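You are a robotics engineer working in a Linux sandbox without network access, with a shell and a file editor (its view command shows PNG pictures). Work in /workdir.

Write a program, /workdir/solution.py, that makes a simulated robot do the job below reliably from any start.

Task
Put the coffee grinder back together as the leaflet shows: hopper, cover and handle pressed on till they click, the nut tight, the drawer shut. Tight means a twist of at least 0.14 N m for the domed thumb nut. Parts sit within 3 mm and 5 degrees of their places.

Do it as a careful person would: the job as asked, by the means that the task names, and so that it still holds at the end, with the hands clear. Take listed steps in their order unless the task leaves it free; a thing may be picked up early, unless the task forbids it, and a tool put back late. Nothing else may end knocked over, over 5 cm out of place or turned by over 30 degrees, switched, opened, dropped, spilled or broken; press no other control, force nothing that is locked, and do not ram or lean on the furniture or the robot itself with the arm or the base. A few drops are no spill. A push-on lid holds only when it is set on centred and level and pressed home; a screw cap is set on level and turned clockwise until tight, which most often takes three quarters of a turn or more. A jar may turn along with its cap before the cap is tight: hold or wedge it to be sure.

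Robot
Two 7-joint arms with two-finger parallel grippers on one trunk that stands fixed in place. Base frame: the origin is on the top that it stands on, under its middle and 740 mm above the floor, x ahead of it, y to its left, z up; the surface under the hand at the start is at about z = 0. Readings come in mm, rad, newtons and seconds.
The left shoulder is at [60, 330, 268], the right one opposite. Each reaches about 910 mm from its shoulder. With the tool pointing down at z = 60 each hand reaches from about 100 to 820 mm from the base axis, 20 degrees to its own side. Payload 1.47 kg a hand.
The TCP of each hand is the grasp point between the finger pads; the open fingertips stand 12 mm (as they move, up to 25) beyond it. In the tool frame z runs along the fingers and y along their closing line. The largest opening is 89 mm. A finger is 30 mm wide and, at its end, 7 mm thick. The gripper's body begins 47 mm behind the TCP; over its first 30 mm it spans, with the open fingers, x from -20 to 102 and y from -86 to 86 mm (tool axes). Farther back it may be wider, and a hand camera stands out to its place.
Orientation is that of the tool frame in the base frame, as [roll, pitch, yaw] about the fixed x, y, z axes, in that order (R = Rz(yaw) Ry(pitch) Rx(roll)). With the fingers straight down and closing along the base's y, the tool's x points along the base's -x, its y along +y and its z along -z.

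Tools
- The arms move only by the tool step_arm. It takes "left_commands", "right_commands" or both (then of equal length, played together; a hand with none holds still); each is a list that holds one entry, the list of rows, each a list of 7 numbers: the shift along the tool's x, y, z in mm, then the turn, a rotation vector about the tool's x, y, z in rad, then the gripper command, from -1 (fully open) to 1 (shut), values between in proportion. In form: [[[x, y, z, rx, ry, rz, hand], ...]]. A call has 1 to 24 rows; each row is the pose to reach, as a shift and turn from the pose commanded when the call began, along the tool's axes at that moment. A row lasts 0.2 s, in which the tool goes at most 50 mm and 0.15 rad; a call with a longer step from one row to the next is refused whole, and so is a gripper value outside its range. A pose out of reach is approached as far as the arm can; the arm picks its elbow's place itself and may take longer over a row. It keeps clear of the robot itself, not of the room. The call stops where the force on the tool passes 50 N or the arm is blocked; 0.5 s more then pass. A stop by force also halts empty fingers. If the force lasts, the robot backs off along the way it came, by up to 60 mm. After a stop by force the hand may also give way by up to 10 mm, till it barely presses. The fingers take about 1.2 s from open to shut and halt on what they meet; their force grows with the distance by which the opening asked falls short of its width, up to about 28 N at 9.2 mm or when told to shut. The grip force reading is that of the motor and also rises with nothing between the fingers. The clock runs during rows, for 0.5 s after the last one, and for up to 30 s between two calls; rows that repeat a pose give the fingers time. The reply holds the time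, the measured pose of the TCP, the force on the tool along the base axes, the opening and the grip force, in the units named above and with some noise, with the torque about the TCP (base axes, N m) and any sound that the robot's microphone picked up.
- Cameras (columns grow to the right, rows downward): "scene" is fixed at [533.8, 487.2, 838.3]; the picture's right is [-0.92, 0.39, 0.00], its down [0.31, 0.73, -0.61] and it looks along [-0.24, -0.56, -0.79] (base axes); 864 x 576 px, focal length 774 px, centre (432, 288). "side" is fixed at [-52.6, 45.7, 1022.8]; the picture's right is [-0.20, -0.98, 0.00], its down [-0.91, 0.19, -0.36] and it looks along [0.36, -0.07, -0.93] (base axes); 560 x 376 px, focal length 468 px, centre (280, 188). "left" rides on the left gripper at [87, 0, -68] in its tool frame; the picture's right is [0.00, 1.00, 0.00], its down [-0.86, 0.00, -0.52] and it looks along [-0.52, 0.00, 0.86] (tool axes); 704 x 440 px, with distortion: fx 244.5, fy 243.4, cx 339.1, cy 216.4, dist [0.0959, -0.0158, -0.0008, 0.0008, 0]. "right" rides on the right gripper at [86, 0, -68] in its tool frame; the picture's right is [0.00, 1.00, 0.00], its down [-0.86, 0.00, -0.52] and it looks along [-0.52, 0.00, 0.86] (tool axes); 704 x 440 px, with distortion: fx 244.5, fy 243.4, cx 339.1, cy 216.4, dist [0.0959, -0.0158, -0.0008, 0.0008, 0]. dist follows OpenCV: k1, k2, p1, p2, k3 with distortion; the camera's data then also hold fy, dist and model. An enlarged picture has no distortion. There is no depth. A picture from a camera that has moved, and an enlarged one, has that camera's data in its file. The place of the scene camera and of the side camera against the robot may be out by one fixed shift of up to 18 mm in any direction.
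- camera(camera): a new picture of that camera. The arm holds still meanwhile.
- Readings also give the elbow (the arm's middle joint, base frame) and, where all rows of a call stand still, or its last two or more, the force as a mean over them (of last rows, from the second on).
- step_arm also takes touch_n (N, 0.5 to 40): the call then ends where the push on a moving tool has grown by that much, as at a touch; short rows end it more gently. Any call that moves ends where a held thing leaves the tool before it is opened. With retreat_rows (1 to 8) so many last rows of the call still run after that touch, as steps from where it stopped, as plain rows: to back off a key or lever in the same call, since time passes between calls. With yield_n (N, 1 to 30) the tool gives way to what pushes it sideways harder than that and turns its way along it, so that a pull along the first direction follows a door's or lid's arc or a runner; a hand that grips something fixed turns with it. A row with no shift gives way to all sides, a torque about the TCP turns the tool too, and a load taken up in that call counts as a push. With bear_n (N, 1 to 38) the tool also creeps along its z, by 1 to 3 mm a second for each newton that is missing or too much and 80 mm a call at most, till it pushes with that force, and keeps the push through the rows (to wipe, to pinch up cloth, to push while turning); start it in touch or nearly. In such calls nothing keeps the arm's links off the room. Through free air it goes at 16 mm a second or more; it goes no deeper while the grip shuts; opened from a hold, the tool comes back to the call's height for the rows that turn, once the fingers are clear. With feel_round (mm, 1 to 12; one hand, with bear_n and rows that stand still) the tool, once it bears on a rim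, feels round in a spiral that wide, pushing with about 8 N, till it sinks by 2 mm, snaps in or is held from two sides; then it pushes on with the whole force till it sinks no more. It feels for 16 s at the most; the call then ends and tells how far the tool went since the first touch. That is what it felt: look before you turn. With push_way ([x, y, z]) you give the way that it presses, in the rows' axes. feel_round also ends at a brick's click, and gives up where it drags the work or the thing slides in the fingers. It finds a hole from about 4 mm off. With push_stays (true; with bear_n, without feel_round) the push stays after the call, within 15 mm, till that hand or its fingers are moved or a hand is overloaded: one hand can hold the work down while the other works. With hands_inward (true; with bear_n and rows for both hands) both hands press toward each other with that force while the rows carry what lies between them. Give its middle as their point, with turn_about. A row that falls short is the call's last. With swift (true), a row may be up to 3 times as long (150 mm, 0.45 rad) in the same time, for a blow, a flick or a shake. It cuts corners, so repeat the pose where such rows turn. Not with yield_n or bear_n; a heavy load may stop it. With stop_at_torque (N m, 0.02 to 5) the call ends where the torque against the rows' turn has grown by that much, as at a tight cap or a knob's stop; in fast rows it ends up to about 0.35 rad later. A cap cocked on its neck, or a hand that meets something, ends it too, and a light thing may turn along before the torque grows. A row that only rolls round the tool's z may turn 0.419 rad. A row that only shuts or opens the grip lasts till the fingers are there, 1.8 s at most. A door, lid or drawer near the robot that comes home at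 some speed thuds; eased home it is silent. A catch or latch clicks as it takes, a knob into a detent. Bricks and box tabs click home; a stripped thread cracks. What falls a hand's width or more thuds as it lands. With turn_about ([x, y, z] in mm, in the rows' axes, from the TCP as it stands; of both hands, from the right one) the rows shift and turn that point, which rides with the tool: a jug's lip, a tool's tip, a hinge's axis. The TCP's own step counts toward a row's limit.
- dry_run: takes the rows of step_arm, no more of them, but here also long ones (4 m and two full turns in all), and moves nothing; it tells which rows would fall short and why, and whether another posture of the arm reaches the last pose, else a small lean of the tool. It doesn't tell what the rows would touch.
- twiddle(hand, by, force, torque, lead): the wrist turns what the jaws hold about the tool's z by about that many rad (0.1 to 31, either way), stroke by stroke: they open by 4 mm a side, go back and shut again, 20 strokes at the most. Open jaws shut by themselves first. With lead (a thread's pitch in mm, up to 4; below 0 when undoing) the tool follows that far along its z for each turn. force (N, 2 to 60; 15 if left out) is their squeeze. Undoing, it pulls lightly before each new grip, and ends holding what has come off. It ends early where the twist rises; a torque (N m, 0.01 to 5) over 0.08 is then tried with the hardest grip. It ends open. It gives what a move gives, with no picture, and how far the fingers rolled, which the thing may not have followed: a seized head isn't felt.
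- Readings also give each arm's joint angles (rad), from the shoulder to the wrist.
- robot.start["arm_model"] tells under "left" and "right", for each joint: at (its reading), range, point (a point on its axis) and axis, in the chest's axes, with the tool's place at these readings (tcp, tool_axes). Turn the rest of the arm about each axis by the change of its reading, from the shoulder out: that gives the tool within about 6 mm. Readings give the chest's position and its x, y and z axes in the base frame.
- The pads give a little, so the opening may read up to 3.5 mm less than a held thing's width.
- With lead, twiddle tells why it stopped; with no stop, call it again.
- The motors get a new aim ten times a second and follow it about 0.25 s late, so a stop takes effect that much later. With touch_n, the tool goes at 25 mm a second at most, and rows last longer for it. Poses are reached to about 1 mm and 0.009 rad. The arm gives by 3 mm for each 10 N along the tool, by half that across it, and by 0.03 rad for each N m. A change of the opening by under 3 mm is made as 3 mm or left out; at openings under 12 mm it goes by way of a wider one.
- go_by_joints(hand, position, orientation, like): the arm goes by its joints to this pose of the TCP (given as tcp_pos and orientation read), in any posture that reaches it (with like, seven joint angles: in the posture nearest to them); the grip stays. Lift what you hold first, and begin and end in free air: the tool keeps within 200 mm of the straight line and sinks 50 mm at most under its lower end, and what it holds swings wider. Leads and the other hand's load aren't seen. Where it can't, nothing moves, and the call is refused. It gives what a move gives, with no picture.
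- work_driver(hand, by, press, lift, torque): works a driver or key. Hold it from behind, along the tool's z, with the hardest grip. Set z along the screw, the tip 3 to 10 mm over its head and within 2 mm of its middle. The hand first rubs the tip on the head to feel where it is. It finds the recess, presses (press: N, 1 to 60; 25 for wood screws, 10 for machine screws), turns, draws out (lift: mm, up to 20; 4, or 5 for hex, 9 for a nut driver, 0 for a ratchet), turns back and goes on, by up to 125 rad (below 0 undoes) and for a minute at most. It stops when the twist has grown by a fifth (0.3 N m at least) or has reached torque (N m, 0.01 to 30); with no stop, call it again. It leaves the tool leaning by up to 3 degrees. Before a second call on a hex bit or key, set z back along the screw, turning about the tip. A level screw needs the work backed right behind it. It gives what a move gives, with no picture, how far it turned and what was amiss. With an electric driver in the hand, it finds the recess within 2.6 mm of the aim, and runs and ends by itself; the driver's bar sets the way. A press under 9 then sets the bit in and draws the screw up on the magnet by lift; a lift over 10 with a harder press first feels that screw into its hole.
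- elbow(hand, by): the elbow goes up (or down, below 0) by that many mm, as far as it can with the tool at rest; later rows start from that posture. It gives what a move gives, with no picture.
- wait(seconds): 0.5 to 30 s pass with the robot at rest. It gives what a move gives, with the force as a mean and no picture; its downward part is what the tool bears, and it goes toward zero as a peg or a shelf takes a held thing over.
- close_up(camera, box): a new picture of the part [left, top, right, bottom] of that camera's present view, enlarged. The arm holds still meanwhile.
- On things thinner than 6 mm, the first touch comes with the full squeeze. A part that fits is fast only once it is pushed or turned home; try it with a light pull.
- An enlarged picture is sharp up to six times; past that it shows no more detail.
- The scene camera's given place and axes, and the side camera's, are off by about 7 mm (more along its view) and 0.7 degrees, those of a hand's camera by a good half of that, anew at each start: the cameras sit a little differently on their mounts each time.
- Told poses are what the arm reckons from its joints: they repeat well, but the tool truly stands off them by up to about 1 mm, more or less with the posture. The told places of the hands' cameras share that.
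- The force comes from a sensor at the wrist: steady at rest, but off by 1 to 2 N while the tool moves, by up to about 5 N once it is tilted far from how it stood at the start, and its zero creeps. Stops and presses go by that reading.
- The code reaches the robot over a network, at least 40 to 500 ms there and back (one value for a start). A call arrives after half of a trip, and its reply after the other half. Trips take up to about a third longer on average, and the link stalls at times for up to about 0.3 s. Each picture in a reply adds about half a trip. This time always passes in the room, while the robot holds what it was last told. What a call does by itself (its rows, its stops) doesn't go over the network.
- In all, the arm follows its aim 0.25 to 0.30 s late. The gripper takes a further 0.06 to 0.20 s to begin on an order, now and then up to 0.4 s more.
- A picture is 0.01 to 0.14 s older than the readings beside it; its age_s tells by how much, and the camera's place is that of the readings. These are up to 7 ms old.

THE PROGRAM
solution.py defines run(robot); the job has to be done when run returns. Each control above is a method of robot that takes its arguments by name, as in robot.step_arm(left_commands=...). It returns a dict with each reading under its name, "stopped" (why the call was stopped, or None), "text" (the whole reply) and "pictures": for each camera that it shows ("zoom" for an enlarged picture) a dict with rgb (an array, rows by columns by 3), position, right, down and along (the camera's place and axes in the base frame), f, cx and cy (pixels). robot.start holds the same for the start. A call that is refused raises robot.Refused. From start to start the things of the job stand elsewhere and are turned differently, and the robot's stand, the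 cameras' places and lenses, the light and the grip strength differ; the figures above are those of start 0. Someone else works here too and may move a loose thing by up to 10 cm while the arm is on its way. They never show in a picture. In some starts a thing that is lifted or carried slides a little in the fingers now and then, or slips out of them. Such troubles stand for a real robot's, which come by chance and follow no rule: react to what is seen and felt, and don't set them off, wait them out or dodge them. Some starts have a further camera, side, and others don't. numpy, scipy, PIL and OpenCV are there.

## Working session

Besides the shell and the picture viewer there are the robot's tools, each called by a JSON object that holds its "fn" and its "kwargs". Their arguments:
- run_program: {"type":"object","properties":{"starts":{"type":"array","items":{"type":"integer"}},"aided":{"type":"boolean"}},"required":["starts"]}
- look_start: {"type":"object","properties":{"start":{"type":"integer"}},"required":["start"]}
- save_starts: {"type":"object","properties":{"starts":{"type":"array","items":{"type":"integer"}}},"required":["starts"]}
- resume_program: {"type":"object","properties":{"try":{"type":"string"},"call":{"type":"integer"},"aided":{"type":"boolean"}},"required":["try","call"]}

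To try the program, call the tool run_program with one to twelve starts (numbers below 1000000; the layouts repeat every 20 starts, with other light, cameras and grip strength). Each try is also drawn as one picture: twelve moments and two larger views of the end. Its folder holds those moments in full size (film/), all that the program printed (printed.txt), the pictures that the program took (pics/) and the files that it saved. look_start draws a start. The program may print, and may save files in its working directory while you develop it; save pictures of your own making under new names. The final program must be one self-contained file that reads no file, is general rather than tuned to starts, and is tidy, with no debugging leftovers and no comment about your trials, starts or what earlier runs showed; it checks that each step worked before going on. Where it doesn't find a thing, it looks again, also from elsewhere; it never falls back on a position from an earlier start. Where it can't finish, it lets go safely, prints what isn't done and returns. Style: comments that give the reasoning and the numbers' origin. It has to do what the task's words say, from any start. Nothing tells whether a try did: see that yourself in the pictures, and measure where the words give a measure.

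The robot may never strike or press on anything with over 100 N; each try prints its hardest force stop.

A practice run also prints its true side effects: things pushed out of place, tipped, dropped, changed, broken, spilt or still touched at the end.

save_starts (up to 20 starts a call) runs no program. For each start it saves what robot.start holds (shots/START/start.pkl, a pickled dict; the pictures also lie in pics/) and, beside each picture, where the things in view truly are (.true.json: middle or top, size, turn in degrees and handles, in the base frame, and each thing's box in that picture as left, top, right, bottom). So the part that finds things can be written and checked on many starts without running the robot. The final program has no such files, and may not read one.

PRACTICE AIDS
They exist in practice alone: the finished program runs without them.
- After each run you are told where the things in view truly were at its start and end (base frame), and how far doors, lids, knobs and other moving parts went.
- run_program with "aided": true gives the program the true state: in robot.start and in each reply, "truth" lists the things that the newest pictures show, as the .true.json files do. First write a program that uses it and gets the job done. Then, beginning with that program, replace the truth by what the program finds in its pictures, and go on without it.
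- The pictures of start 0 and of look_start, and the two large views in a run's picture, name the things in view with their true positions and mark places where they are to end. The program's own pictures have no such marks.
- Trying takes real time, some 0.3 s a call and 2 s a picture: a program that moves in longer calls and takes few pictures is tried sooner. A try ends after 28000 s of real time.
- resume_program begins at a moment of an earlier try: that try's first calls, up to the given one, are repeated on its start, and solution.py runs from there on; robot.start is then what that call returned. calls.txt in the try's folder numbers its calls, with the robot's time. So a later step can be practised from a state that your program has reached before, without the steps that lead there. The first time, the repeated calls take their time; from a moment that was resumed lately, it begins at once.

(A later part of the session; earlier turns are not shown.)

```bash
cd /workdir; cat dev/p7_job.py
```

```text
# ============================================================================
# The job, in the leaflet's order
# ============================================================================

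# High up on the spindle the hand may lie level. So a small part that lies on its side needs no new grip.
LEVEL = 1.65


class Job(Handling):
    # The space that the drawer and the fingers round it pass through, from the housing.
    RUNWAY = Shape([Box((-195, -64), (-66, 66), (0, 50))], step=6)

    def __init__(self, robot):
        super().__init__(robot)
        self.holding_crank = False
        self.handle_clicked = False
        self.knocks = 0

    def in_place(self, name):
        """Hopper, cover and nut stand a little proud till they are pressed or turned home, and the
        loose crank sags. The handle goes round with the crank, so only its radius counts."""
        off = inv(self.home(name)) @ self.pose(name)
        aside = norm(off[:2, 3])
        if name == "handle":
            aside = abs(norm((self.pose(name)[:3, 3] - self.on_axis(0))[:2]) - CRANK_PIN) - 1.5
        proud = {"hopper": 1.5, "cover": 1.5, "nut": 5.5, "handle": 6}.get(name, 0)
        return (aside < 3.5 and -2 < off[2, 3] < 2 + proud
                and tilt_of(off) < (0.14 if PARTS[name].shape.radius < 25 or name == "crank" else 0.06))

    # ---- Getting ready

    def find_housing(self):
        for centre in np.array([(380, -70), (380, 110), (300, -190)]):
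            views = self.hand.look_round(np.r_[centre, 50], 220, 430, 3, steep=0.76)
            survey = Survey(views, centre - 200, centre + 200)
            stances = [(turn(yaw * Z)[:3, :3], np.full(len(survey.xy), BOARD_TOP)) for yaw in (-0.1, 0, 0.1)]
            for _, T in survey.candidates(HOUSING, stances, [], 2):
                freedom = freedom_of([5 * X, 5 * Y, 0.5 * Z], [0.03 * Z], mount=(4.5, 0.012))
                match = fit(HOUSING, T, views, freedom, 14, finest=7)
                self.hand.mount.true = self.hand.mount.told
                if match.support > 0.8 * SURE:
                    self.set_bench(match.pose)
                    self.expect_spindle()
                    return
        raise Trouble("the housing can't be found")

    def set_bench(self, T):
        T[2, 3] = BOARD_TOP
        self.room.bench = shift(T[:3, 3])
        self.things.update(housing=(HOUSING, T), fixtures=(FIXTURES, self.room.bench))

    def expect_spindle(self):
        """It is taken to stand in its holder, so that the arm keeps clear of it, till it is looked at."""
        self.note("spindle", self.room.bench @ shift(*HOLDER, 0) @ CRANK_WAY)
        self.seated.add("spindle")

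    def calibrate(self):
        """Views of the housing from all sides show its pose and how the camera sits on its mount."""
        T = self.pose("housing")
        views = self.hand.look_round(apply(T, HOUSING.middle), 90, 240, 6, steep=0.5)
        for reach in (14, 6, 3):
            k = reach / 14
            freedom = freedom_of([3 * k * X, 3 * k * Y, 0.15 * Z], [0.02 * k * Z], (4 * k + 0.5, 0.01 * k + 0.002))
            match = fit(HOUSING, T, views, freedom, reach, self.room.others("housing", "fixtures"))
            T = match.pose
        if match.support < SURE:
            self.hand.mount.true = self.hand.mount.told
            raise Trouble("the housing is not seen clearly")
        return T

    def get_ready(self):
        """The right hand first rises out of the view, unless it is beyond the side wall anyway."""
        if self.helper.T[1, 3] > -480 and self.helper.T[2, 3] < 500:
            self.helper.line(shift(280, -280, 560) @ DOWN, 40)
        self.find_housing()
        self.helper.park()
        self.set_bench(self.calibrate())
        self.expect_spindle()
        self.take_stock()

    def see_housing(self):
        """It has 1.5 mm of play between its battens, and the board may slide. What is built in goes along."""
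        T = self.pose("housing")
        views = self.hand.look_round(apply(T, 70 * Z), 85, 220, 3, steep=0.5)
        match = fit(HOUSING, T, views, freedom_of([3 * X, 3 * Y, 0.4 * Z], [0.015 * Z]), 9, self.room.others("housing"))
        if match.support > SURE:
            self.set_bench(match.pose)
            for name in self.seated & set(self.things):
                self.note(name, match.pose @ inv(T) @ self.pose(name))

    def see_spindle(self):
        """It leans about its foot till the cover holds it, and its square may have turned."""
        self.see_housing()
        others = self.room.others("spindle")
        start = self.pose("housing") @ shift(0, 0, 53) @ turn(yaw_of(self.pose("spindle")) * Z)
        views = self.hand.look_round(apply(start, 130 * Z), 35, 170, 3, steep=0.5)
        leans = np.array([np.r_[np.cross(w, SPINDLE.middle), w, np.zeros(6)] for w in (X, Y)]).T
        rest = freedom_of([0.3 * X, 0.3 * Y, 0.7 * Z], [0.15 * Z])
        lean, reach = (0.007, 4) if "cover" in self.seated else (0.035, 12)
        T = fit(SPINDLE, start, views, np.hstack([lean * leans, rest]), reach, others).pose
        best = max((fit(SPINDLE, T @ turn(yaw * Z), views, np.hstack([0.005 * leans, rest]), 2, others)
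                    for yaw in np.arange(-3, 3) * math.pi / 12), key=lambda match: match.support)
        if best.support < 0.75 * SURE:
            raise Trouble("the spindle is not seen")
        self.note("spindle", best.pose)

    # ---- The right hand brings over what the left one can't get at

    def move_aside(self, name, goal_for=None):
        try:
            super().move_aside(name, goal_for)
        except NoRoom:
            if self.held:
                raise
            self.work_with("right")
            self.calibrate()
            self.locate(name)
            super().move_aside(name)
            self.work_with("left")
            self.locate(name)

    def work_with(self, side):
        if self.hand.side != side:
            self.hand, self.helper = self.helper, self.hand
            self.helper.park()

    # ---- The drawer

    def fit_drawer(self):
        self.keep_free = [(self.RUNWAY, self.room.bench)]
        self.locate("drawer")
        if not self.drawer_entered():
            self.clear_runway()
            self.enter_drawer()
            self.locate("drawer")
            if not self.drawer_entered():
                raise Trouble("the drawer is not in its opening")
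        self.shut_drawer()
        self.keep_free = []

    def drawer_entered(self):
        off = inv(self.home("drawer")) @ self.pose("drawer")
        return off[0, 3] > -80 and norm(off[1:3, 3]) < 8 and norm(rotvec(off)) < 0.15

    def clear_runway(self):
        def in_the_way(name):
            points = apply(inv(self.room.bench) @ self.pose(name), PARTS[name].shape.cloud)
            return self.RUNWAY.distance(points[points[:, 2] > 5]).min(initial=1) < 0

        for name in sorted(PARTS, key=lambda name: -PARTS[name].shape.cloud[:, 2].max()):
            if name != "drawer" and name in self.things and in_the_way(name):
                self.locate(name)
                if in_the_way(name):
                    self.move_aside(name)

    def enter_drawer(self):
        """The opening has only about 1 mm of play in height, so the drawer's far end first feels for
        the sill that juts out 10 mm under it. The fingers leave room to push it 37 mm in."""
        hand, obstacles = self.hand, self.hand.obstacles("drawer")
        start, end = (self.home("drawer") @ shift(x, 0, -1) for x in (-97.5, -56))

        def goal_for(grip):
            strain = sum(self.strain_along(T @ grip.pose, grip, (0, HOVER), obstacles) for T in (start, end))
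            return end if grip.lean < 0.65 and strain < math.inf else None

        self.fetch("drawer", goal_for)
        hand.travel(shift(-10, 0, 25) @ start @ inv(hand.load[1]))
        self.check_load()
        tool = start @ inv(hand.load[1])
        hand.settle(shift(-10, 0, 8) @ tool, 5)
        zero = hand.resting_force()
        if hand.line(shift(8 * Z) @ tool, 2, touch=3):
            raise Trouble("something stands before the housing")
        hand.line(shift(-6 * Z) @ tool, 0.7, touch=1.5)
        # The arm gives by 0.3 mm a newton, and the drawer's far end by as much again.
        lift = 0.6 * max((hand.resting_force() - zero)[2], 0) + 0.3 + (hand.T - tool)[2, 3]
        if abs(lift) > 4.5:
            raise Trouble("the drawer does not find its sill")
        self.feed(shift(lift * Z) @ start, shift(-3, 0, lift) @ end, zero, 0.8, seat=6, touch=4)
        self.release(seated=True)

    def shut_drawer(self):
        """The fingers' corners push on the front panel, on both sides of its knob."""
        hand, housing = self.hand, self.pose("housing")

        def tool(x):
            return housing @ shift(x - 58, 0, 28) @ DOWN @ turn(-0.25 * Y) @ shift(15, 0, -tip_z(30))

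        out = (inv(self.home("drawer")) @ self.pose("drawer"))[0, 3]
        self.go_over(tool(out - 10), 30)
        if hand.line(tool(out - 10), 5, touch=6):
            raise Trouble("the fingers met something before the drawer")
        for force in (5, 9):
            hand.line(tool(-7), 4, touch=force)
            hand.line(tool(5), 1.2, touch=force)
            if (inv(tool(0)) @ hand.T)[0, 3] < 1:
                break
        hand.line(shift(-14 * X) @ hand.T, 7)
        self.note("drawer", self.home("drawer"))
        self.rise()
        self.see_housing()
        self.locate("drawer")
        if not self.drawer_entered() or (inv(self.home("drawer")) @ self.pose("drawer"))[0, 3] < -2.3:
            raise Trouble("the drawer is not shut")

    # ---- The parts that go in from above

    def lower_in(self, name, top, seat, play, short, most_lean=0.65, yaws=YAWS, yaw_cost=0.0):
        """Sets a part in. It begins just over the point top, and its underside ends at the pose seat, or
        up to short mm above it: half the way to the lowest ledge on which it could catch."""
        hand, obstacles = self.hand, self.hand.obstacles(name)
        rise = top[2] - seat[2, 3]

        def goal_for(grip):
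            if grip.lean < most_lean:
                costs = [yaw_cost * abs(yaw) + self.strain_along(seat @ turn(yaw * Z) @ grip.pose, grip,
                                                                 (0, rise + 22, rise / 2), obstacles) for yaw in yaws]
                if min(costs) < math.inf:
                    return seat @ turn(yaws[np.argmin(costs)] * Z)
            return None

        end = self.fetch(name, goal_for)
        start = shift(top + 4 * Z - end[:3, 3]) @ end
        hand.travel(shift(18 * Z) @ start @ inv(hand.load[1]))
        self.check_load()
        self.feed(start, end, hand.resting_force(), play, short)
        return end

    def confirm(self, name):
        self.release(seated=True)
        self.locate(name)
        if not self.in_place(name):
            raise Trouble(f"the {name} does not sit in its place")

    def still_loose(self, name):
        self.locate(name)
        if self.in_place(name):
            self.seated.add(name)
        return not self.in_place(name)

    def on_axis(self, height):
        return apply(self.pose("housing"), height * Z)

    def on_spindle(self, height):
        """The level pose on the leaning spindle at this height over the housing's foot."""
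        T = self.pose("spindle")
        return shift(*apply(T, (height - 53) * Z)[:2], self.on_axis(height)[2]) @ turn(yaw_of(T) * Z)

    def spindle_tip(self):
        return self.on_spindle(53 + SPINDLE_TIP)[:3, 3]

    def fit_ring(self):
        if self.still_loose("ring"):
            self.lower_in("ring", self.on_axis(95), self.home("ring"), 1.5, 6)
            self.confirm("ring")

    def fit_spindle(self):
        """It keeps the turn that it has in its holder, which suits the crank's direction."""
        if self.still_loose("spindle"):
            self.lower_in("spindle", self.on_axis(105), self.home("spindle"), 1.2, 4, 1.05, yaw_cost=3)
            self.confirm("spindle")

    def fit_hopper(self):
        if self.still_loose("hopper"):
            self.room.clicks = 0
            self.lower_in("hopper", self.on_axis(53 + SPINDLE_TIP), self.home("hopper") @ shift(0, 0, 1.3), 1.5, 4, 0.85)
            self.confirm("hopper")
        # It clicks only under a centred push, and the spindle stands in its middle: so the hand lies
        # level, with a finger on each side of the rim.
        rim = self.home("hopper") @ shift(0, 0, 44.4)
        self.press("hopper", 82, [rim @ turn(yaw * Z) @ DOWN @ turn((math.pi / 2 - 0.025) * Y)
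                                  @ shift(15, 0, 6 - tip_z(82)) for yaw in YAWS], 2.5, clicks=1)

    def fit_cover(self):
        """It is threaded on the spindle wherever that leans, and brings it upright on the way down."""
        if self.still_loose("cover"):
            self.see_spindle()
            self.lower_in("cover", self.spindle_tip(), self.home("cover") @ shift(0, 0, 1.2), 0.9, 2.2)
            self.confirm("cover")
        self.see_spindle()
        knob = self.on_spindle(131 + 1.2 + 37)
        self.press("cover", 14, [knob @ turn(yaw * Z) @ DOWN @ shift(0, 0, -tip_z(14)) for yaw in YAWS],
                   1.5, clicks=2)

    def thread_on(self, name):
        if self.still_loose(name):
            self.see_spindle()
            self.lower_in(name, self.spindle_tip(), self.on_spindle(PARTS[name].home[2, 3]), 0.9, 2.8, LEVEL)
            self.confirm(name)

    def fit_crank(self):
        """It goes on as the square stands, and is then turned, with the spindle, to its direction."""
        if self.still_loose("crank"):
            self.see_spindle()
            seat = self.on_spindle(PARTS["crank"].home[2, 3])
            off = wrap(4 * yaw_of(inv(seat) @ self.home("crank"))) / 4
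            seat = shift(seat[:3, 3]) @ turn((yaw_of(self.home("crank")) - off) * Z)
            self.lower_in("crank", self.spindle_tip(), seat, 0.7, 2.5, yaws=[0])
            tool = shift(0.8 * Z) @ self.hand.T
            self.hand.play([about(seat[:3, 3], share * off * Z) @ tool for share in np.linspace(0, 1, 12)])
            self.confirm("crank")

    def press(self, name, gap, tools, step, clicks):
        """Pushes straight down from the best of these touching poses till so many fits have clicked. The
        hand gives way sideways, and stays under 38 N: the task puts push fits at up to about 35."""
        if self.room.clicks >= clicks:
            return
        hand, obstacles = self.hand, self.hand.obstacles(name)
        tool = easiest(tools, lambda T: sum(hand.strain(shift(h * Z) @ T, gap, obstacles) for h in (-2, 15, HOVER, 75)))
        self.go_over(tool, gap, 75)
        if hand.line(shift(5 * Z) @ tool, 5, touch=5):
            raise Trouble(f"the fingers met something over the {name}")
        hand.settle(shift(5 * Z) @ tool)
        zero, moved = hand.resting_force(), np.zeros(3)
        hand.line(shift(-8 * Z) @ tool, 1.2, touch=3)
        push = hand.resting_force() - zero
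        while self.room.clicks < clicks and push[2] < 37 and moved[2] > -25:
            move = np.r_[np.clip(push[:2] / 4, -0.6, 0.6), -min(step, max(0.6, (38 - push[2]) / 5))]
            hand.line(shift(move) @ hand.T, rest=2)
            moved, push = moved + move, hand.force - zero
        hand.line(shift(4 * Z - moved) @ hand.T, 6)
        self.rise()
        self.locate(name)
        if self.room.clicks < clicks or not self.in_place(name):
            raise Trouble(f"the {name} has not clicked home")

    # ---- The nut and the handle

    def fit_nut(self):
        if self.still_loose("nut"):
            self.see_spindle()
            self.lower_in("nut", self.spindle_tip(), self.on_spindle(199), 0.8, 3, LEVEL)
            self.confirm("nut")
        self.hold_crank()
        self.tighten()
        self.free_crank()
        self.locate("nut")
        if (inv(self.home("nut")) @ self.pose("nut"))[2, 3] > 2:
            raise Trouble("the nut is not down on the crank")

    def hold_crank(self):
        """The spindle would turn along with the nut, so the right hand straddles the crank's end,
        loosely, so that the nut can draw the crank level. It leans far back to stay under the left
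        hand's camera, and a little aside to keep its wrist off the wall."""
        helper, hub = self.helper, self.on_spindle(180.2)[:3, 3]
        self.locate("crank")
        self.hand.travel(shift(hub + (-40, 170, 110)) @ DOWN)
        straddle = shift(75, 0.5, 2) @ turn((math.pi - 0.45) * Z) @ DOWN @ turn(-1.0 * Y) @ shift(0, 0, -tip_z(21))
        yaws = np.linspace(yaw_of(self.pose("crank")), yaw_of(self.home("crank")), 8)
        tools = [shift(hub) @ turn(yaw * Z) @ straddle for yaw in yaws]
        if helper.gap > 60:
            helper.set_gap(50)
        helper.travel(shift(HOVER * Z) @ tools[0])
        self.holding_crank = True
        if helper.line(tools[0], 4, touch=4):
            raise Trouble("the right hand met the crank")
        helper.settle(tools[0])
        helper.set_gap(21)
        helper.play(tools)
        self.note("crank", shift(hub) @ turn(yaws[-1] * Z))

    def free_crank(self):
        if self.holding_crank:
            self.helper.set_gap(50)
            self.helper.line(shift(HOVER * Z) @ self.helper.T, 12)
            self.holding_crank = False
            self.helper.park()

    def tighten(self):
        """Some six turns of 0.8 mm. The nut is tried at 0.2 N m, well over the 0.14 that are asked.
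        The strokes begin with the camera on the side away from the right hand."""
        hand, nut = self.hand, self.on_spindle((inv(self.pose("housing")) @ self.pose("nut"))[2, 3])
        tool = shift(nut[:3, 3] + 2.5 * Z) @ turn(-math.pi / 2 * Z) @ DOWN @ shift(0, 0, -tip_z(21.6))
        tool = next((T for T in (tool @ turn(0.2 * i * Z) for i in range(8)) if hand.chain.solve(T) is not None), tool)
        self.go_over(tool, 34)
        if hand.line(tool, 4, touch=5):
            raise Trouble("the fingers met the nut")
        twists = []
        while len(twists) < 8 and sum(twist > 0.16 for twist in twists) < 2:
            hand.settle(shift(*tool[:2, 3] - hand.T[:2, 3], 0) @ hand.T)
            why = hand.stopped(self.robot.twiddle(hand="left", by=31, force=15, torque=0.2, lead=0.8)) or ""
            slip = re.search(r"([0-9.]+) N m", why)
            twists.append(0.2 if "torque asked for" in why else float(slip[1]) if slip else 0)
        hand.set_gap(40)
        self.rise()
        if max(twists) < 0.16:
            raise Trouble("the nut does not get tight")

    def fit_handle(self):
        if self.still_loose("handle"):
            self.handle_clicked = False
            self.locate("crank")
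            pin = self.pose("crank") @ shift(CRANK_PIN, 0, 7)
            self.lower_in("handle", apply(pin, 17 * Z), shift(pin[:3, 3]), 0.8, 6, LEVEL)
            self.confirm("handle")
        if not self.handle_clicked:
            self.pinch_handle()
        self.aim_crank()

    def pinch_handle(self):
        """A push so far off the axis would lever the hopper off the housing. So the hand lies level,
        comes in from the side, and pinches the handle and the crank's end together, 42 mm in all."""
        hand, obstacles = self.hand, self.hand.obstacles()
        middle = shift(*self.pose("handle")[:2, 3], self.home("crank")[2, 3] + 21.3)
        tools = [middle @ turn(yaw * Z) @ DOWN @ turn(math.pi / 2 * X) @ shift(0, 0, 13 - tip_z(42))
                 for yaw in np.arange(0.8, 2.2, 0.1)]
        ways = [(T, shift(48 * way) @ T) for T in tools if hand.strain(T, 62, obstacles) < math.inf
                for way in circle(16)]
        tool, beside = easiest(ways, lambda way: sum(hand.strain(between(*way, share), 62, obstacles, 1.5 + 8 * share)
                                                     for share in (0, 0.3, 0.6, 1)))
        hand.set_gap(62)
        hand.travel(beside)
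        hand.settle(beside)
        try:
            if hand.line(tool, 5, touch=4):
                raise Trouble("the fingers met the crank")
            hand.settle(tool)
            for gap in (47, 41, 38, 0):
                before = self.room.clicks
                hand.set_gap(gap, give_way=2)
                if self.room.clicks > before:
                    self.handle_clicked = True
                    break
        finally:
            hand.set_gap(62)
            hand.line(beside, 12)
        self.locate("handle")
        if not self.handle_clicked or not self.in_place("handle"):
            raise Trouble("the handle has not clicked home")

    def aim_crank(self):
        """Tightening drags the crank round by a few degrees. The fingers straddle the handle (29 mm)
        loosely and lead it back to the leaflet's direction. They go on by 0.013 rad, which is their
        1 mm of play, and also by what the last try fell short."""
        hand, further = self.hand, 0
        for done in itertools.count():
            x, y = (inv(self.pose("housing") @ CRANK_WAY) @ self.pose("handle"))[:2, 3]
            if x > 0 and abs(y) < (1 if done < 3 else 2):
                return
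            if done == 3:
                raise Trouble("the crank does not stay in its direction")
            if done:
                further = np.clip(further - y / CRANK_PIN, -0.03, 0.03)
            obstacles = hand.obstacles("handle")
            arcs = [[about(self.on_axis(0), angle * Z) @ self.home("handle") @ shift(0, 0, 17)
                     @ turn(yaw * Z) @ DOWN @ turn(lean * Y) @ shift(0, 0, -tip_z(31))
                     for angle in np.linspace(math.atan2(y, x), further - 0.013 * np.sign(y), 20)]
                    for yaw in np.add.outer((0, math.pi), (0, -0.3, 0.3)).ravel() for lean in (0, -0.3, 0.3)]
            arc = easiest(arcs, lambda arc: sum(hand.strain(shift(h * Z) @ T, 45, obstacles)
                                                for T in (arc[0], arc[-1]) for h in (0, HOVER)))
            self.go_over(arc[0], 45)
            if hand.line(arc[0], 4, touch=4):
                raise Trouble("the fingers met the handle")
            hand.set_gap(31)
            hand.play(arc)
            hand.settle(arc[-1])
            hand.set_gap(45)
            self.note("crank", self.home("crank"))
            self.note("handle", self.home("handle"))
            self.rise()
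            self.locate("handle")

    # ---- The whole

    def finish(self):
        """Should the hopper or the cover have popped out since, a push on the cover's dome, with a
        finger on each side of the collar, seats both again."""
        dome = self.home("cover") @ shift(0, 0, 22.6)
        self.press("cover", 44, [dome @ turn(yaw * Z) @ DOWN @ shift(0, 0, -tip_z(44)) for yaw in YAWS], 1.5, clicks=3)
        self.hand.travel(shift(self.on_axis(380) + (-60, 200, 0)) @ DOWN)

    def attempt(self, step):
        """Tries a step till it works. A step begins by looking, so it goes on from how things are.
        After a knock all loose parts are looked for anew; the third knock ends the job."""
        lost_track = False
        for _ in range(6):
            try:
                if lost_track:
                    self.take_stock()
                step()
                return True
            except Exception as trouble:  # also a refused call, or a fit that breaks down
                print("Trying again:", trouble)
                lost_track = isinstance(trouble, Knock) and self.room.bench is not None
                self.knocks += isinstance(trouble, Knock)
            self.make_safe()
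            if self.knocks > 2:
                break
        return False

    def make_safe(self):
        for action in (self.recover, self.recover, lambda: self.work_with("left"), self.free_crank):
            try:
                action()
            except Exception as trouble:
                print("While making safe:", trouble)

    def steps(self):
        return [("finding the grinder", self.get_ready), ("drawer", self.fit_drawer), ("burr ring", self.fit_ring),
                ("spindle", self.fit_spindle), ("hopper", self.fit_hopper), ("cover", self.fit_cover),
                ("collar", lambda: self.thread_on("collar")), ("washer", lambda: self.thread_on("washer")),
                ("crank", self.fit_crank), ("nut", self.fit_nut), ("handle", self.fit_handle),
                ("last check", self.finish)]


def run(robot):
    job = Job(robot)
    steps = job.steps()
    for i, (name, step) in enumerate(steps):
        if not job.attempt(step):
            print("Not done:", ", ".join(name for name, _ in steps[i:]))
            return
        print("Done:", name)
```

{"fn": "run_program", "kwargs": {"starts": [1001,70], "aided": true}}

```text
start 1001: the program ran to its end; ended at 2199 s after 1372 calls; force stops 1, the hardest at 50 N; side effects: none; picture: runs/054_start1001/film.png
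truly, at the start (base frame, mm): grounds drawer middle [208.0, -316.0, 29.0], turned 177.0 degrees; burr ring middle [230.0, 183.0, 16.0], turned -176.0 degrees; burr spindle middle [425.0, -230.0, 86.0], turned -90.0 degrees; knurled collar middle [425.0, -300.0, 20.0], turned -90.0 degrees; fibre washer middle [365.0, -300.0, 20.0], turned -90.0 degrees; grinder crank middle [350.0, -332.0, 24.0], turned 124.0 degrees; bean hopper middle [202.0, -128.0, 32.0], turned -155.0 degrees; hopper cover middle [293.0, 65.0, 29.0], turned -90.0 degrees; domed thumb nut middle [432.0, -389.0, 10.0], turned 73.0 degrees; crank handle middle [175.0, 7.0, 27.0], turned 109.0 degrees; grinder housing middle [370.0, -105.0, 58.0], turned -90.0 degrees; coffee grinder work board middle [315.0, -105.0, 21.0], turned -90.0 degrees
truly, at the end (base frame, mm): grounds drawer middle [354.0, -105.0, 39.0], turned -90.0 degrees; burr ring middle [372.0, -106.0, 99.0], turned -99.0 degrees; burr spindle middle [371.0, -106.0, 139.0], turned -90.0 degrees; knurled collar middle [371.0, -106.0, 182.0], turned -59.0 degrees; fibre washer middle [370.0, -105.0, 189.0], turned -12.0 degrees; grinder crank middle [370.0, -143.0, 200.0], turned -90.0 degrees; bean hopper middle [371.0, -106.0, 127.0], turned -80.0 degrees; hopper cover middle [371.0, -106.0, 160.0], turned -105.0 degrees; domed thumb nut middle [363.0, -101.0, 220.0], turned -120.0 degrees; crank handle middle [175.0, 7.0, 27.0], turned 109.0 degrees; grinder housing middle [371.0, -106.0, 58.0], turned -90.0 degrees; coffee grinder work board middle [315.0, -105.0, 21.0], turned -90.0 degrees; coffee grinder leaflet middle [588.0, -262.0, 133.0], turned -91.0 degrees
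[11] Trying again: stopped (right hand): the force on the tool passed its limit at 50 N (the readings are from after the stop); the commanded pose is now the measured one
[297] Trying again: the ring is no longer where it was
[1066] Trying again: the nut can't be found
[1091] Trying again: the spindle is not seen
[1207] Trying again: the spindle is not seen
[1317] Trying again: the spindle is not seen
[1340] Trying again: the spindle is not seen
[1364] Trying again: the spindle is not seen
NOT DONE nut

start 70: the program ran to its end; ended at 1954 s after 986 calls; force stops 0; side effects: none; picture: runs/054_start70/film.png
truly, at the start (base frame, mm): grounds drawer middle [279.0, -308.0, 27.0], turned 50.0 degrees; burr ring middle [217.0, -71.0, 26.0], turned 1.0 degrees; burr spindle middle [475.0, -180.0, 86.0], turned -90.0 degrees; knurled collar middle [475.0, -250.0, 20.0], turned -90.0 degrees; fibre washer middle [415.0, -250.0, 20.0], turned -90.0 degrees; grinder crank middle [394.0, -149.0, 22.0], turned 10.0 degrees; bean hopper middle [522.0, 113.0, 30.0], turned -130.0 degrees; hopper cover middle [274.0, 47.0, 29.0], turned 81.0 degrees; domed thumb nut middle [439.0, -303.0, 10.0], turned 36.0 degrees; crank handle middle [327.0, 225.0, 17.0], turned 42.0 degrees; grinder housing middle [420.0, -55.0, 58.0], turned -90.0 degrees; coffee grinder work board middle [365.0, -55.0, 21.0], turned -90.0 degrees; coffee grinder leaflet middle [628.0, -218.0, 133.0], turned -90.0 degrees
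truly, at the end (base frame, mm): grounds drawer middle [404.0, -54.0, 39.0], turned -90.0 degrees; burr ring middle [421.0, -54.0, 99.0], turned -24.0 degrees; burr spindle middle [421.0, -55.0, 139.0], turned -105.0 degrees; knurled collar middle [421.0, -55.0, 182.0], turned -46.0 degrees; fibre washer middle [421.0, -54.0, 189.0], turned -148.0 degrees; grinder crank middle [421.0, -92.0, 202.0], turned -90.0 degrees; bean hopper middle [421.0, -55.0, 127.0], turned -162.0 degrees; hopper cover middle [421.0, -55.0, 160.0], turned 124.0 degrees; domed thumb nut middle [421.0, -55.0, 214.0], turned 56.0 degrees; crank handle middle [420.0, -131.0, 215.0], turned -16.0 degrees; grinder housing middle [421.0, -55.0, 58.0], turned -90.0 degrees; coffee grinder work board middle [365.0, -55.0, 21.0], turned -90.0 degrees
[138] Trying again: it slipped out of the fingers
FINISHED
```

```bash
cd /workdir; head -30 runs/054_start1001/log.txt | cut -c1-250; echo ...; grep -n "===== nut" runs/054_start1001/log.txt; sed -n '/===== nut/,$p' runs/054_start1001/log.txt | cut -c1-230 | head -150
```

```text
[0 0s] ===== finding the grinder
[6 9s]  fit find_housing housing 0.36 e284 [ 369.2 -105.8   57.3] y-0.4 t0.0 moved [ 1.2 -3.8 -0.2] 0.4deg TRUE [370.0, -105.0, 58.0] y-90.0 t0
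[6 9s]  random route right 14
[11 28s] STOP go_by_joints stopped (right hand): the force on the tool passed its limit at 50 N (the readings are from after the stop); the commanded pose is now the measured one
[11 28s] Trying again: stopped (right hand): the force on the tool passed its limit at 50 N (the readings are from after the stop); the commanded pose is now the measured one
[14 30s]   peek housing [370.0, -105.0, 58.0] y-90.0 t0 | hopper [202.0, -128.0, 32.0] y-155.0 t0 | cover [293.0, 65.0, 29.0] y-90.0 t0 | spindle [425.0, -230.0, 86.0] y-90.0 t0 | crank [350.0, -332.0, 24.0] y124.0 t13 | nut [432.0, -389.0, 10.0] y73
[52 92s] REFUSED go_by_joints it found no way there; nothing moved
[53 94s] REFUSED go_by_joints it found no way there; nothing moved
[59 103s] REFUSED go_by_joints it found no way there; nothing moved
[63 107s]  matches hopper False (0.18 e27 [ 202. -130.   33.] t1) (0.02 e-24 [ 534. -363.   22.] t2) (0.02 e-25 [ 198. -322.   30.] t2)
[63 107s]  matches hopper True (0.18 e27 [ 202. -130.   33.] t1) (0.06 e-8 [ 277. -124.   46.] t66) (0.06 e-10 [ 531. -471.   35.] t66)
[63 107s]  matches cover False (0.14 e6 [293.  61.  27.] t2) (0.04 e-7 [  89. -453.   17.] t6) (0.04 e-9 [ 384. -446.   18.] t5)
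[63 107s]  matches cover True (0.14 e6 [293.  61.  27.] t2) (0.03 e-13 [ 526. -386.   45.] t46)
[63 107s]  matches drawer False (0.23 e54 [ 208. -336.   31.] t1) (0.22 e49 [ 209. -318.   30.] t1) (0.14 e15 [ 185. -339.   31.] t0)
[63 107s]  matches ring False (0.25 e37 [229. 180.  14.] t0) (0.03 e-3 [173.  14.  16.] t15) (0.02 e-7 [ 361. -331.   22.] t24)
[63 107s]  matches crank False (0.16 e17 [ 350. -329.   26.] t12) (0.21 e17 [374. -43.  22.] t11) (0.11 e2 [ 306. -127.   24.] t3)
[63 107s]  matches crank True (0.19 e27 [ 349. -330.   29.] t16) (0.21 e17 [374. -43.  22.] t11) (0.12 e6 [ 348. -328.   19.] t165)
[63 107s]  matches collar False (0.24 e19 [ 423. -298.   22.] t5) (0.13 e5 [ 431. -392.   10.] t4) (0.12 e2 [167.  -1.  16.] t10)
[63 107s]  matches handle False (0.20 e12 [178.   8.  28.] t2) (0.13 e4 [ 432. -389.   21.] t5) (0.08 e-2 [ 540. -120.   18.] t4)
[63 107s]  matches washer False (0.12 e2 [ 368. -298.   26.] t8) (0.00 e-0 [ 435. -390.    6.] t15) (0.00 e-0 [480. 118.   5.] t11)
[63 107s]  matches washer True (0.12 e2 [ 368. -298.   26.] t8) (0.00 e-0 [ 433. -388.   11.] t43) (0.00 e-0 [ 430. -383.    5.] t25)
[63 107s]  matches nut False (0.20 e11 [ 434. -390.   12.] t1) (0.07 e-2 [ 320. -303.   30.] t5) (0.08 e-2 [ 324. -226.   24.] t5)
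[71 146s]  fit find_housing housing 0.33 e253 [ 369.3 -105.9   57.5] y-0.5 t0.0 moved [ 1.3  4.1 -0. ] 0.5deg TRUE [370.0, -105.0, 58.0] y-90.0 t0
[71 146s]  random route right 8
[93 185s]  fit calibrate housing 0.40 e628 [ 369.9 -105.2   57.5] y-0.2 t0.0 moved [ 0.5  0.7 -0. ] 0.3deg TRUE [370.0, -105.0, 58.0] y-90.0 t0
[93 185s]  fit calibrate housing 0.40 e631 [ 369.8 -105.2   57.5] y0.0 t0.0 moved [-0.  0. -0.] 0.2deg TRUE [370.0, -105.0, 58.0] y-90.0 t0
[93 185s]  fit calibrate housing 0.40 e631 [ 369.8 -105.2   57.5] y0.0 t0.0 moved [ 0. -0. -0.] 0.0deg TRUE [370.0, -105.0, 58.0] y-90.0 t0
[93 185s] mount [-2.5 -1.3 -0.6] y-0.3 t0.3
[136 254s]  matches hopper False (0.28 e61 [ 201. -128.   31.] t0) (0.02 e-22 [ 513. -151.   23.] t8) (0.03 e-23 [ 197. -317.   30.] t2)
[136 254s]  matches cover False (0.38 e49 [293.  65.  27.] t1) (0.07 e-7 [  69. -345.   21.] t6) (0.04 e-10 [ 201. -423.   18.] t2)
...
242:[789 1302s] ===== nut
[789 1302s] ===== nut
[798 1319s]  fit look_closely nut 0.44 e109 [ 431.8 -389.8    7.8] y0.1 t1.0 moved [-0.4  1.1  1.5] 2.1deg TRUE [432.0, -389.0, 10.0] y73.0 t0
[798 1319s]  fit look_closely nut 0.44 e109 [ 431.8 -389.8    7.8] y0.1 t0.9 moved [ 0.  -0.  -0.1] 0.1deg TRUE [432.0, -389.0, 10.0] y73.0 t0
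[798 1319s]  fit levelled nut 0.40 e95 [ 431.5 -389.3    9.5] y0.1 t0.0 moved [-0.3  0.5  0. ] 0.0deg TRUE [432.0, -389.0, 10.0] y73.0 t0
[808 1337s]  fit see_housing housing 0.41 e189 [ 371.2 -105.7   57.1] y-0.0 t0.0 moved [ 0.4  0.  -0.4] 0.0deg TRUE [371.0, -106.0, 58.0] y-90.0 t0
[814 1346s]  fit see_spindle spindle 0.37 e18 [ 371.3 -106.3  139.3] y-94.7 t0.4 moved [ 0.1 -0.6  0.2] 2.4deg TRUE [372.0, -106.0, 139.0] y-90.0 t1
[814 1346s] spindle tip [ 0.15 -1.21  0.  ] [ 371.3 -105.8   63. ] y-94.5 t0.4 TRUE [372.0, -106.0, 139.0] y-90.0 t1
[814 1346s] pick nut lean 0.80 cost 5.9 gap 38 w 21.6 [-8.17  2.19 30.24]
[820 1357s]  fit pick nut 0.43 e32 [ 432.4 -389.8    9.5] y0.1 t0.0 moved [ 0.9 -0.5  0. ] 0.0deg TRUE [432.0, -389.0, 10.0] y73.0 t0
[832 1371s]  fit seen_in_hand nut 0.37 e20 [ 431.9 -390.1   10.3] y0.0 t1.2 moved [ 0.1 -0.6  0.3] 0.8deg TRUE [432.0, -389.0, 10.0] y73.0 t0
[833 1373s]  gap 22.1
[838 1383s]  fit seen_in_hand nut 0.24 e11 [ 372.4 -107.2  247.3] y-169.5 t7.9 moved [ 1.6 -1.2  0.2] 8.6deg TRUE [372.0, -107.0, 246.0] y-97.0 t1
[838 1383s]  load [-2.8  0.8  0.4] y0.2 t8.6 22.1 TRUE [372.0, -107.0, 246.0] y-97.0 t1
[839 1384s]   force [ 379.6 -107.5  268.2] [ 0.4 -0.2 -0.4]
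[845 1391s]   force [ 379.5 -105.1  244.9] [ 0.7 -0.3  0.3]
[847 1393s]   force [ 379.3 -105.2  244.9] [ 0.8 -0.4  0.5]
[854 1401s]   force [ 377.8 -104.5  245.3] [ 0.5 -0.5  0.6]
[861 1408s]   force [ 378.3 -104.8  245.2] [ 0.5 -0.4  0.8]
[868 1416s]   force [ 378.5 -104.4  245.1] [ 0.3 -0.4  0.7]
[875 1424s]   force [ 376.7 -105.5  245.3] [0.5 0.  0.6]
[882 1432s]   force [ 377.8 -106.   245.1] [0.5 0.  0.5]
[889 1440s]   force [ 378.3 -104.7  245. ] [ 0.6 -0.4  0.4]
[896 1449s]   force [ 378.8 -104.3  244.9] [ 0.2 -0.7  0.8]
[903 1456s]   force [ 378.6 -105.7  245. ] [ 0.3 -0.5  1. ]
[910 1464s]   force [ 377.4 -105.6  244.9] [ 0.5 -0.4  0.5]
[917 1472s]   force [ 378.3 -104.9  245.2] [ 0.5 -0.2  0.5]
[924 1482s]   force [ 377.4 -106.4  244.7] [ 0.2 -0.5  3.4]
[931 1490s]   force [ 378.4 -104.3  244.8] [ 0.4 -0.2  0.8]
[937 1497s]  fed nut [-0.9  3.5  6.9]
[940 1501s]  random route left 2
[947 1510s]  fit look_closely nut 0.11 e3 [ 365.8 -104.3  223.2] y-167.9 t16.3 moved [-4.6 -1.  -2.2] 16.7deg TRUE [363.0, -101.0, 220.0] y-120.0 t44
[947 1510s]  fit look_closely nut 0.08 e-6 [ 365.5 -104.   223.8] y-168.6 t8.8 moved [-4.9 -0.6 -1.6] 9.2deg TRUE [363.0, -101.0, 220.0] y-120.0 t44
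[955 1521s]  matches nut True (0.03 e-7 [ 323. -228.   21.] t5)
[1000 1595s]  matches nut True (0.10 e0 [ 364. -300.   19.] t10) (0.09 e-0 [ 325. -231.   13.] t7) (0.09 e-1 [ 323. -300.   15.] t4)
[1011 1624s]  matches nut True (0.00 e-0 [ 376. -148.  113.] t128) (0.00 e-0 [ 409. -136.  119.] t108) (0.00 e-0 [ 409. -135.  116.] t76)
[1017 1634s]  fit look_closely nut 0.08 e-6 [ 364.2 -104.2  223.4] y-169.4 t5.9 moved [-6.1 -0.8 -2. ] 5.6deg TRUE [363.0, -101.0, 220.0] y-120.0 t44
[1034 1661s] REFUSED go_by_joints it found no way there; nothing moved
[1066 1707s]  matches nut True 
[1066 1707s] Trying again: the nut can't be found
[1069 1722s]   peek housing [371.0, -106.0, 58.0] y-90.0 t0 | hopper [371.0, -106.0, 127.0] y-80.0 t0 | cover [371.0, -106.0, 160.0] y-105.0 t0 | spindle [371.0, -106.0, 139.0] y-90.0 t1 | crank [370.0, -143.0, 200.0] y-90.0 t5 | 
[1076 1732s]  fit look_closely nut 0.21 e37 [ 363.2 -101.8  219.6] y-169.0 t12.1 moved [-7.1  1.5 -5.8] 11.7deg TRUE [363.0, -101.0, 220.0] y-120.0 t44
[1076 1732s]  fit look_closely nut 0.24 e46 [ 363.4 -102.   219.5] y-168.4 t16.2 moved [ 0.1 -0.2 -0.2] 4.2deg TRUE [363.0, -101.0, 220.0] y-120.0 t44
[1085 1747s]  fit see_housing housing 0.36 e158 [ 370.2 -106.4   57.4] y0.0 t0.0 moved [-1.  -0.7 -0.1] 0.0deg TRUE [371.0, -106.0, 58.0] y-90.0 t0
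[1091 1756s]  fit see_spindle spindle 0.00 e-0 [ 370.2 -106.4  139.2] y-94.4 t0.0 moved [0. 0. 0.] 0.0deg TRUE [371.0, -106.0, 139.0] y-90.0 t1
[1091 1756s] Trying again: the spindle is not seen
[1094 1760s]   peek housing [371.0, -106.0, 58.0] y-90.0 t0 | hopper [371.0, -106.0, 127.0] y-80.0 t0 | cover [371.0, -106.0, 160.0] y-105.0 t0 | spindle [371.0, -106.0, 139.0] y-90.0 t1 | crank [370.0, -143.0, 200.0] y-90.0 t5 | 
[1100 1768s]  fit look_closely nut 0.15 e17 [ 363.7 -102.1  219.6] y-168.9 t15.8 moved [ 0.4 -0.1  0.1] 1.8deg TRUE [363.0, -101.0, 220.0] y-120.0 t44
[1107 1777s]  matches nut True (0.20 e6 [ 293. -123.   29.] t117) (0.00 e-0 [ 428. -239.   32.] t111) (0.00 e-0 [ 432. -239.   28.] t111)
[1113 1788s]  fit look_closely nut 0.04 e-16 [ 289.5 -121.7   30. ] y-0.3 t112.2 moved [-3.9  1.7  0.9] 4.6deg TRUE [363.0, -101.0, 220.0] y-120.0 t44
[1113 1788s]  matches nut True (0.09 e-0 [ 303. -109.   19.] t90) (0.09 e-1 [ 305. -123.   30.] t90) (0.08 e-1 [ 306. -111.   34.] t88)
[1113 1788s]  fit look_closely nut 0.02 e-11 [ 302.2 -109.4   18.6] y174.2 t84.2 moved [-0.6 -0.2 -0.9] 6.4deg TRUE [363.0, -101.0, 220.0] y-120.0 t44
[1113 1788s]  fit look_closely nut 0.05 e-9 [ 304.8 -123.4   29.8] y-88.3 t89.2 moved [-0.2  0.  -0.4] 0.4deg TRUE [363.0, -101.0, 220.0] y-120.0 t44
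[1158 1856s]  matches nut True (0.27 e17 [ 438. -142.   29.] t88) (0.10 e0 [ 323. -231.   16.] t3) (0.09 e-1 [169.  50.  20.] t92)
[1166 1878s]  fit look_closely nut 0.02 e-31 [ 442.6 -144.    24.2] y1.8 t95.3 moved [ 5.  -2.5 -4.4] 7.5deg TRUE [363.0, -101.0, 220.0] y-120.0 t44
[1166 1878s]  matches nut True (0.04 e-1 [ 465. -135.   10.] t96) (0.02 e-1 [ 465. -135.    8.] t24) (0.05 e-2 [ 466. -137.   12.] t19)
[1166 1878s]  fit look_closely nut 0.03 e-18 [ 465.3 -134.5    9.5] y-89.0 t95.2 moved [ 0.1  0.  -0. ] 1.4deg TRUE [363.0, -101.0, 220.0] y-120.0 t44
[1166 1878s]  fit look_closely nut 0.01 e-26 [ 464.8 -135.1    7.9] y-2.8 t22.5 moved [ 0.1 -0.2 -0.4] 2.1deg TRUE [363.0, -101.0, 220.0] y-120.0 t44
[1178 1901s]  matches nut True (0.17 e7 [428. -49. 116.] t84) (0.00 e-0 [401. -74. 113.] t121) (0.00 e-0 [411. -79. 119.] t117)
[1186 1911s]  fit look_closely nut 0.03 e-22 [428.1 -48.4 113.3] y-89.1 t88.0 moved [ 0.2  0.2 -3.1] 4.4deg TRUE [363.0, -101.0, 220.0] y-120.0 t44
[1192 1921s]  fit look_closely nut 0.19 e29 [ 363.3 -102.   219.3] y-167.7 t18.9 moved [-0.1  0.1 -0.1] 3.5deg TRUE [363.0, -101.0, 220.0] y-120.0 t44
[1192 1921s]  fit look_closely nut 0.20 e33 [ 363.3 -102.1  219.2] y-167.7 t19.1 moved [ 0.  -0.2 -0.1] 0.3deg TRUE [363.0, -101.0, 220.0] y-120.0 t44
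[1201 1934s]  fit see_housing housing 0.37 e164 [ 370.3 -106.3   57.3] y0.1 t0.0 moved [ 0.1  0.  -0.2] 0.0deg TRUE [371.0, -106.0, 58.0] y-90.0 t0
[1207 1943s]  fit see_spindle spindle 0.00 e-0 [ 370.3 -106.3  139.2] y-94.3 t0.0 moved [0. 0. 0.] 0.0deg TRUE [371.0, -106.0, 139.0] y-90.0 t1
[1207 1943s] Trying again: the spindle is not seen
[1210 1947s]   peek housing [371.0, -106.0, 58.0] y-90.0 t0 | hopper [371.0, -106.0, 127.0] y-80.0 t0 | cover [371.0, -106.0, 160.0] y-105.0 t0 | spindle [371.0, -106.0, 139.0] y-90.0 t1 | crank [370.0, -143.0, 200.0] y-90.0 t5 | 
[1216 1955s]  fit look_closely nut 0.13 e9 [ 363.7 -102.2  220. ] y-167.5 t22.6 moved [ 0.4 -0.   0.8] 4.1deg TRUE [363.0, -101.0, 220.0] y-120.0 t44
[1223 1964s]  matches nut True (0.00 e-0 [ 431. -240.   29.] t105) (0.00 e-0 [ 428. -238.   33.] t106) (0.00 e-0 [ 429. -240.   34.] t121)
[1267 2032s]  matches nut True (0.25 e14 [ 438. -142.   29.] t88) (0.15 e4 [ 424. -297.   17.] t106) (0.10 e0 [ 325. -231.   14.] t2)
[1275 2053s]  fit look_closely nut 0.03 e-24 [ 444.2 -148.2   27.8] y12.5 t90.7 moved [ 6.4 -6.6 -1.4] 4.6deg TRUE [363.0, -101.0, 220.0] y-120.0 t44
[1275 2053s]  matches nut True (0.09 e-0 [ 464. -135.   11.] t111) (0.05 e-1 [ 462. -133.    8.] t95) (0.02 e-1 [ 463. -136.    9.] t26)
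[1275 2053s]  fit look_closely nut 0.03 e-20 [ 463.4 -135.    10.1] y179.8 t112.2 moved [-0.2 -0.1 -0.4] 2.9deg TRUE [363.0, -101.0, 220.0] y-120.0 t44
[1275 2053s]  fit look_closely nut 0.03 e-20 [ 462.4 -133.7    7.5] y-88.8 t93.7 moved [-0.  -0.2 -0. ] 1.2deg TRUE [363.0, -101.0, 220.0] y-120.0 t44
[1284 2068s]  fit look_closely nut 0.13 e8 [ 424.5 -297.2   14.7] y-89.2 t111.4 moved [ 0.4 -0.4 -2.1] 5.5deg TRUE [363.0, -101.0, 220.0] y-120.0 t44
[1284 2068s]  matches nut True (0.11 e1 [ 422. -294.   19.] t112) (0.09 e-0 [ 426. -301.   14.] t84) (0.05 e-5 [ 423. -295.   20.] t87)
[1284 2068s]  fit look_closely nut 0.11 e2 [ 422.2 -295.1   19.1] y-90.3 t114.0 moved [ 0.3 -0.6 -0.4] 2.3deg TRUE [363.0, -101.0, 220.0] y-120.0 t44
[1284 2068s]  fit look_closely nut 0.07 e-8 [ 426.2 -300.7   13.4] y-87.6 t84.1 moved [ 0.3 -0.1 -0.3] 0.2deg TRUE [363.0, -101.0, 220.0] y-120.0 t44
[1296 2089s]  matches nut True (0.00 e-0 [416. -85. 119.] t112) (0.00 e-0 [ 398. -144.  117.] t116) (0.00 e-0 [ 379. -157.  118.] t24)
[1302 2099s]  fit look_closely nut 0.18 e26 [ 363.7 -102.1  219.3] y-167.4 t22.0 moved [0.4 0.  0.1] 3.0deg TRUE [363.0, -101.0, 220.0] y-120.0 t44
[1302 2099s]  fit look_closely nut 0.20 e32 [ 363.7 -102.3  219.3] y-166.8 t23.9 moved [-0.  -0.2 -0.1] 2.0deg TRUE [363.0, -101.0, 220.0] y-120.0 t44
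[1311 2113s]  fit see_housing housing 0.36 e161 [ 370.3 -106.4   57.4] y0.1 t0.0 moved [-0.1 -0.1 -0.1] 0.0deg TRUE [371.0, -106.0, 58.0] y-90.0 t0
[1317 2122s]  fit see_spindle spindle 0.00 e-0 [ 370.3 -106.4  139.1] y-94.3 t0.0 moved [0. 0. 0.] 0.0deg TRUE [371.0, -106.0, 139.0] y-90.0 t1
[1317 2122s] Trying again: the spindle is not seen
[1320 2126s]   peek housing [371.0, -106.0, 58.0] y-90.0 t0 | hopper [371.0, -106.0, 127.0] y-80.0 t0 | cover [371.0, -106.0, 160.0] y-105.0 t0 | spindle [371.0, -106.0, 139.0] y-90.0 t1 | crank [370.0, -143.0, 200.0] y-90.0 t5 | 
[1326 2134s]  fit look_closely nut 0.22 e37 [ 363.2 -102.1  219.2] y-160.4 t43.0 moved [-0.5  0.2 -0.1] 19.3deg TRUE [363.0, -101.0, 220.0] y-120.0 t44
[1326 2134s]  fit look_closely nut 0.38 e87 [ 363.1 -102.1  218.9] y-160.9 t43.0 moved [-0.  -0.1 -0.3] 1.0deg TRUE [363.0, -101.0, 220.0] y-120.0 t44
[1334 2150s]  fit see_housing housing 0.47 e159 [ 371.  -106.4   57.5] y0.0 t0.0 moved [ 0.8 -0.1  0. ] 0.0deg TRUE [371.0, -106.0, 58.0] y-90.0 t0
[1340 2159s]  fit see_spindle spindle 0.00 e-0 [ 371.  -106.4  139.2] y-94.4 t0.0 moved [0. 0. 0.] 0.0deg TRUE [371.0, -106.0, 139.0] y-90.0 t1
[1340 2159s] Trying again: the spindle is not seen
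[1343 2163s]   peek housing [371.0, -106.0, 58.0] y-90.0 t0 | hopper [371.0, -106.0, 127.0] y-80.0 t0 | cover [371.0, -106.0, 160.0] y-105.0 t0 | spindle [371.0, -106.0, 139.0] y-90.0 t1 | crank [370.0, -143.0, 200.0] y-90.0 t5 | 
[1349 2172s]  fit look_closely nut 0.35 e82 [ 363.4 -101.9  218.8] y-161.4 t43.1 moved [ 0.3  0.2 -0. ] 0.9deg TRUE [363.0, -101.0, 220.0] y-120.0 t44
[1349 2172s]  fit look_closely nut 0.44 e111 [ 363.3 -101.9  218.8] y-161.6 t42.3 moved [-0.1  0.  -0. ] 0.8deg TRUE [363.0, -101.0, 220.0] y-120.0 t44
[1358 2186s]  fit see_housing housing 0.38 e167 [ 370.3 -106.4   57.5] y0.1 t0.0 moved [-0.7  0.1 -0. ] 0.0deg TRUE [371.0, -106.0, 58.0] y-90.0 t0
[1364 2195s]  fit see_spindle spindle 0.00 e-0 [ 370.3 -106.4  139.2] y-94.3 t0.0 moved [0. 0. 0.] 0.0deg TRUE [371.0, -106.0, 139.0] y-90.0 t1
[1364 2195s] Trying again: the spindle is not seen
[1367 2199s]   peek housing [371.0, -106.0, 58.0] y-90.0 t0 | hopper [371.0, -106.0, 127.0] y-80.0 t0 | cover [371.0, -106.0, 160.0] y-105.0 t0 | spindle [371.0, -106.0, 139.0] y-90.0 t1 | crank [370.0, -143.0, 200.0] y-90.0 t5 | 
[1367 2199s] NOT DONE nut
```

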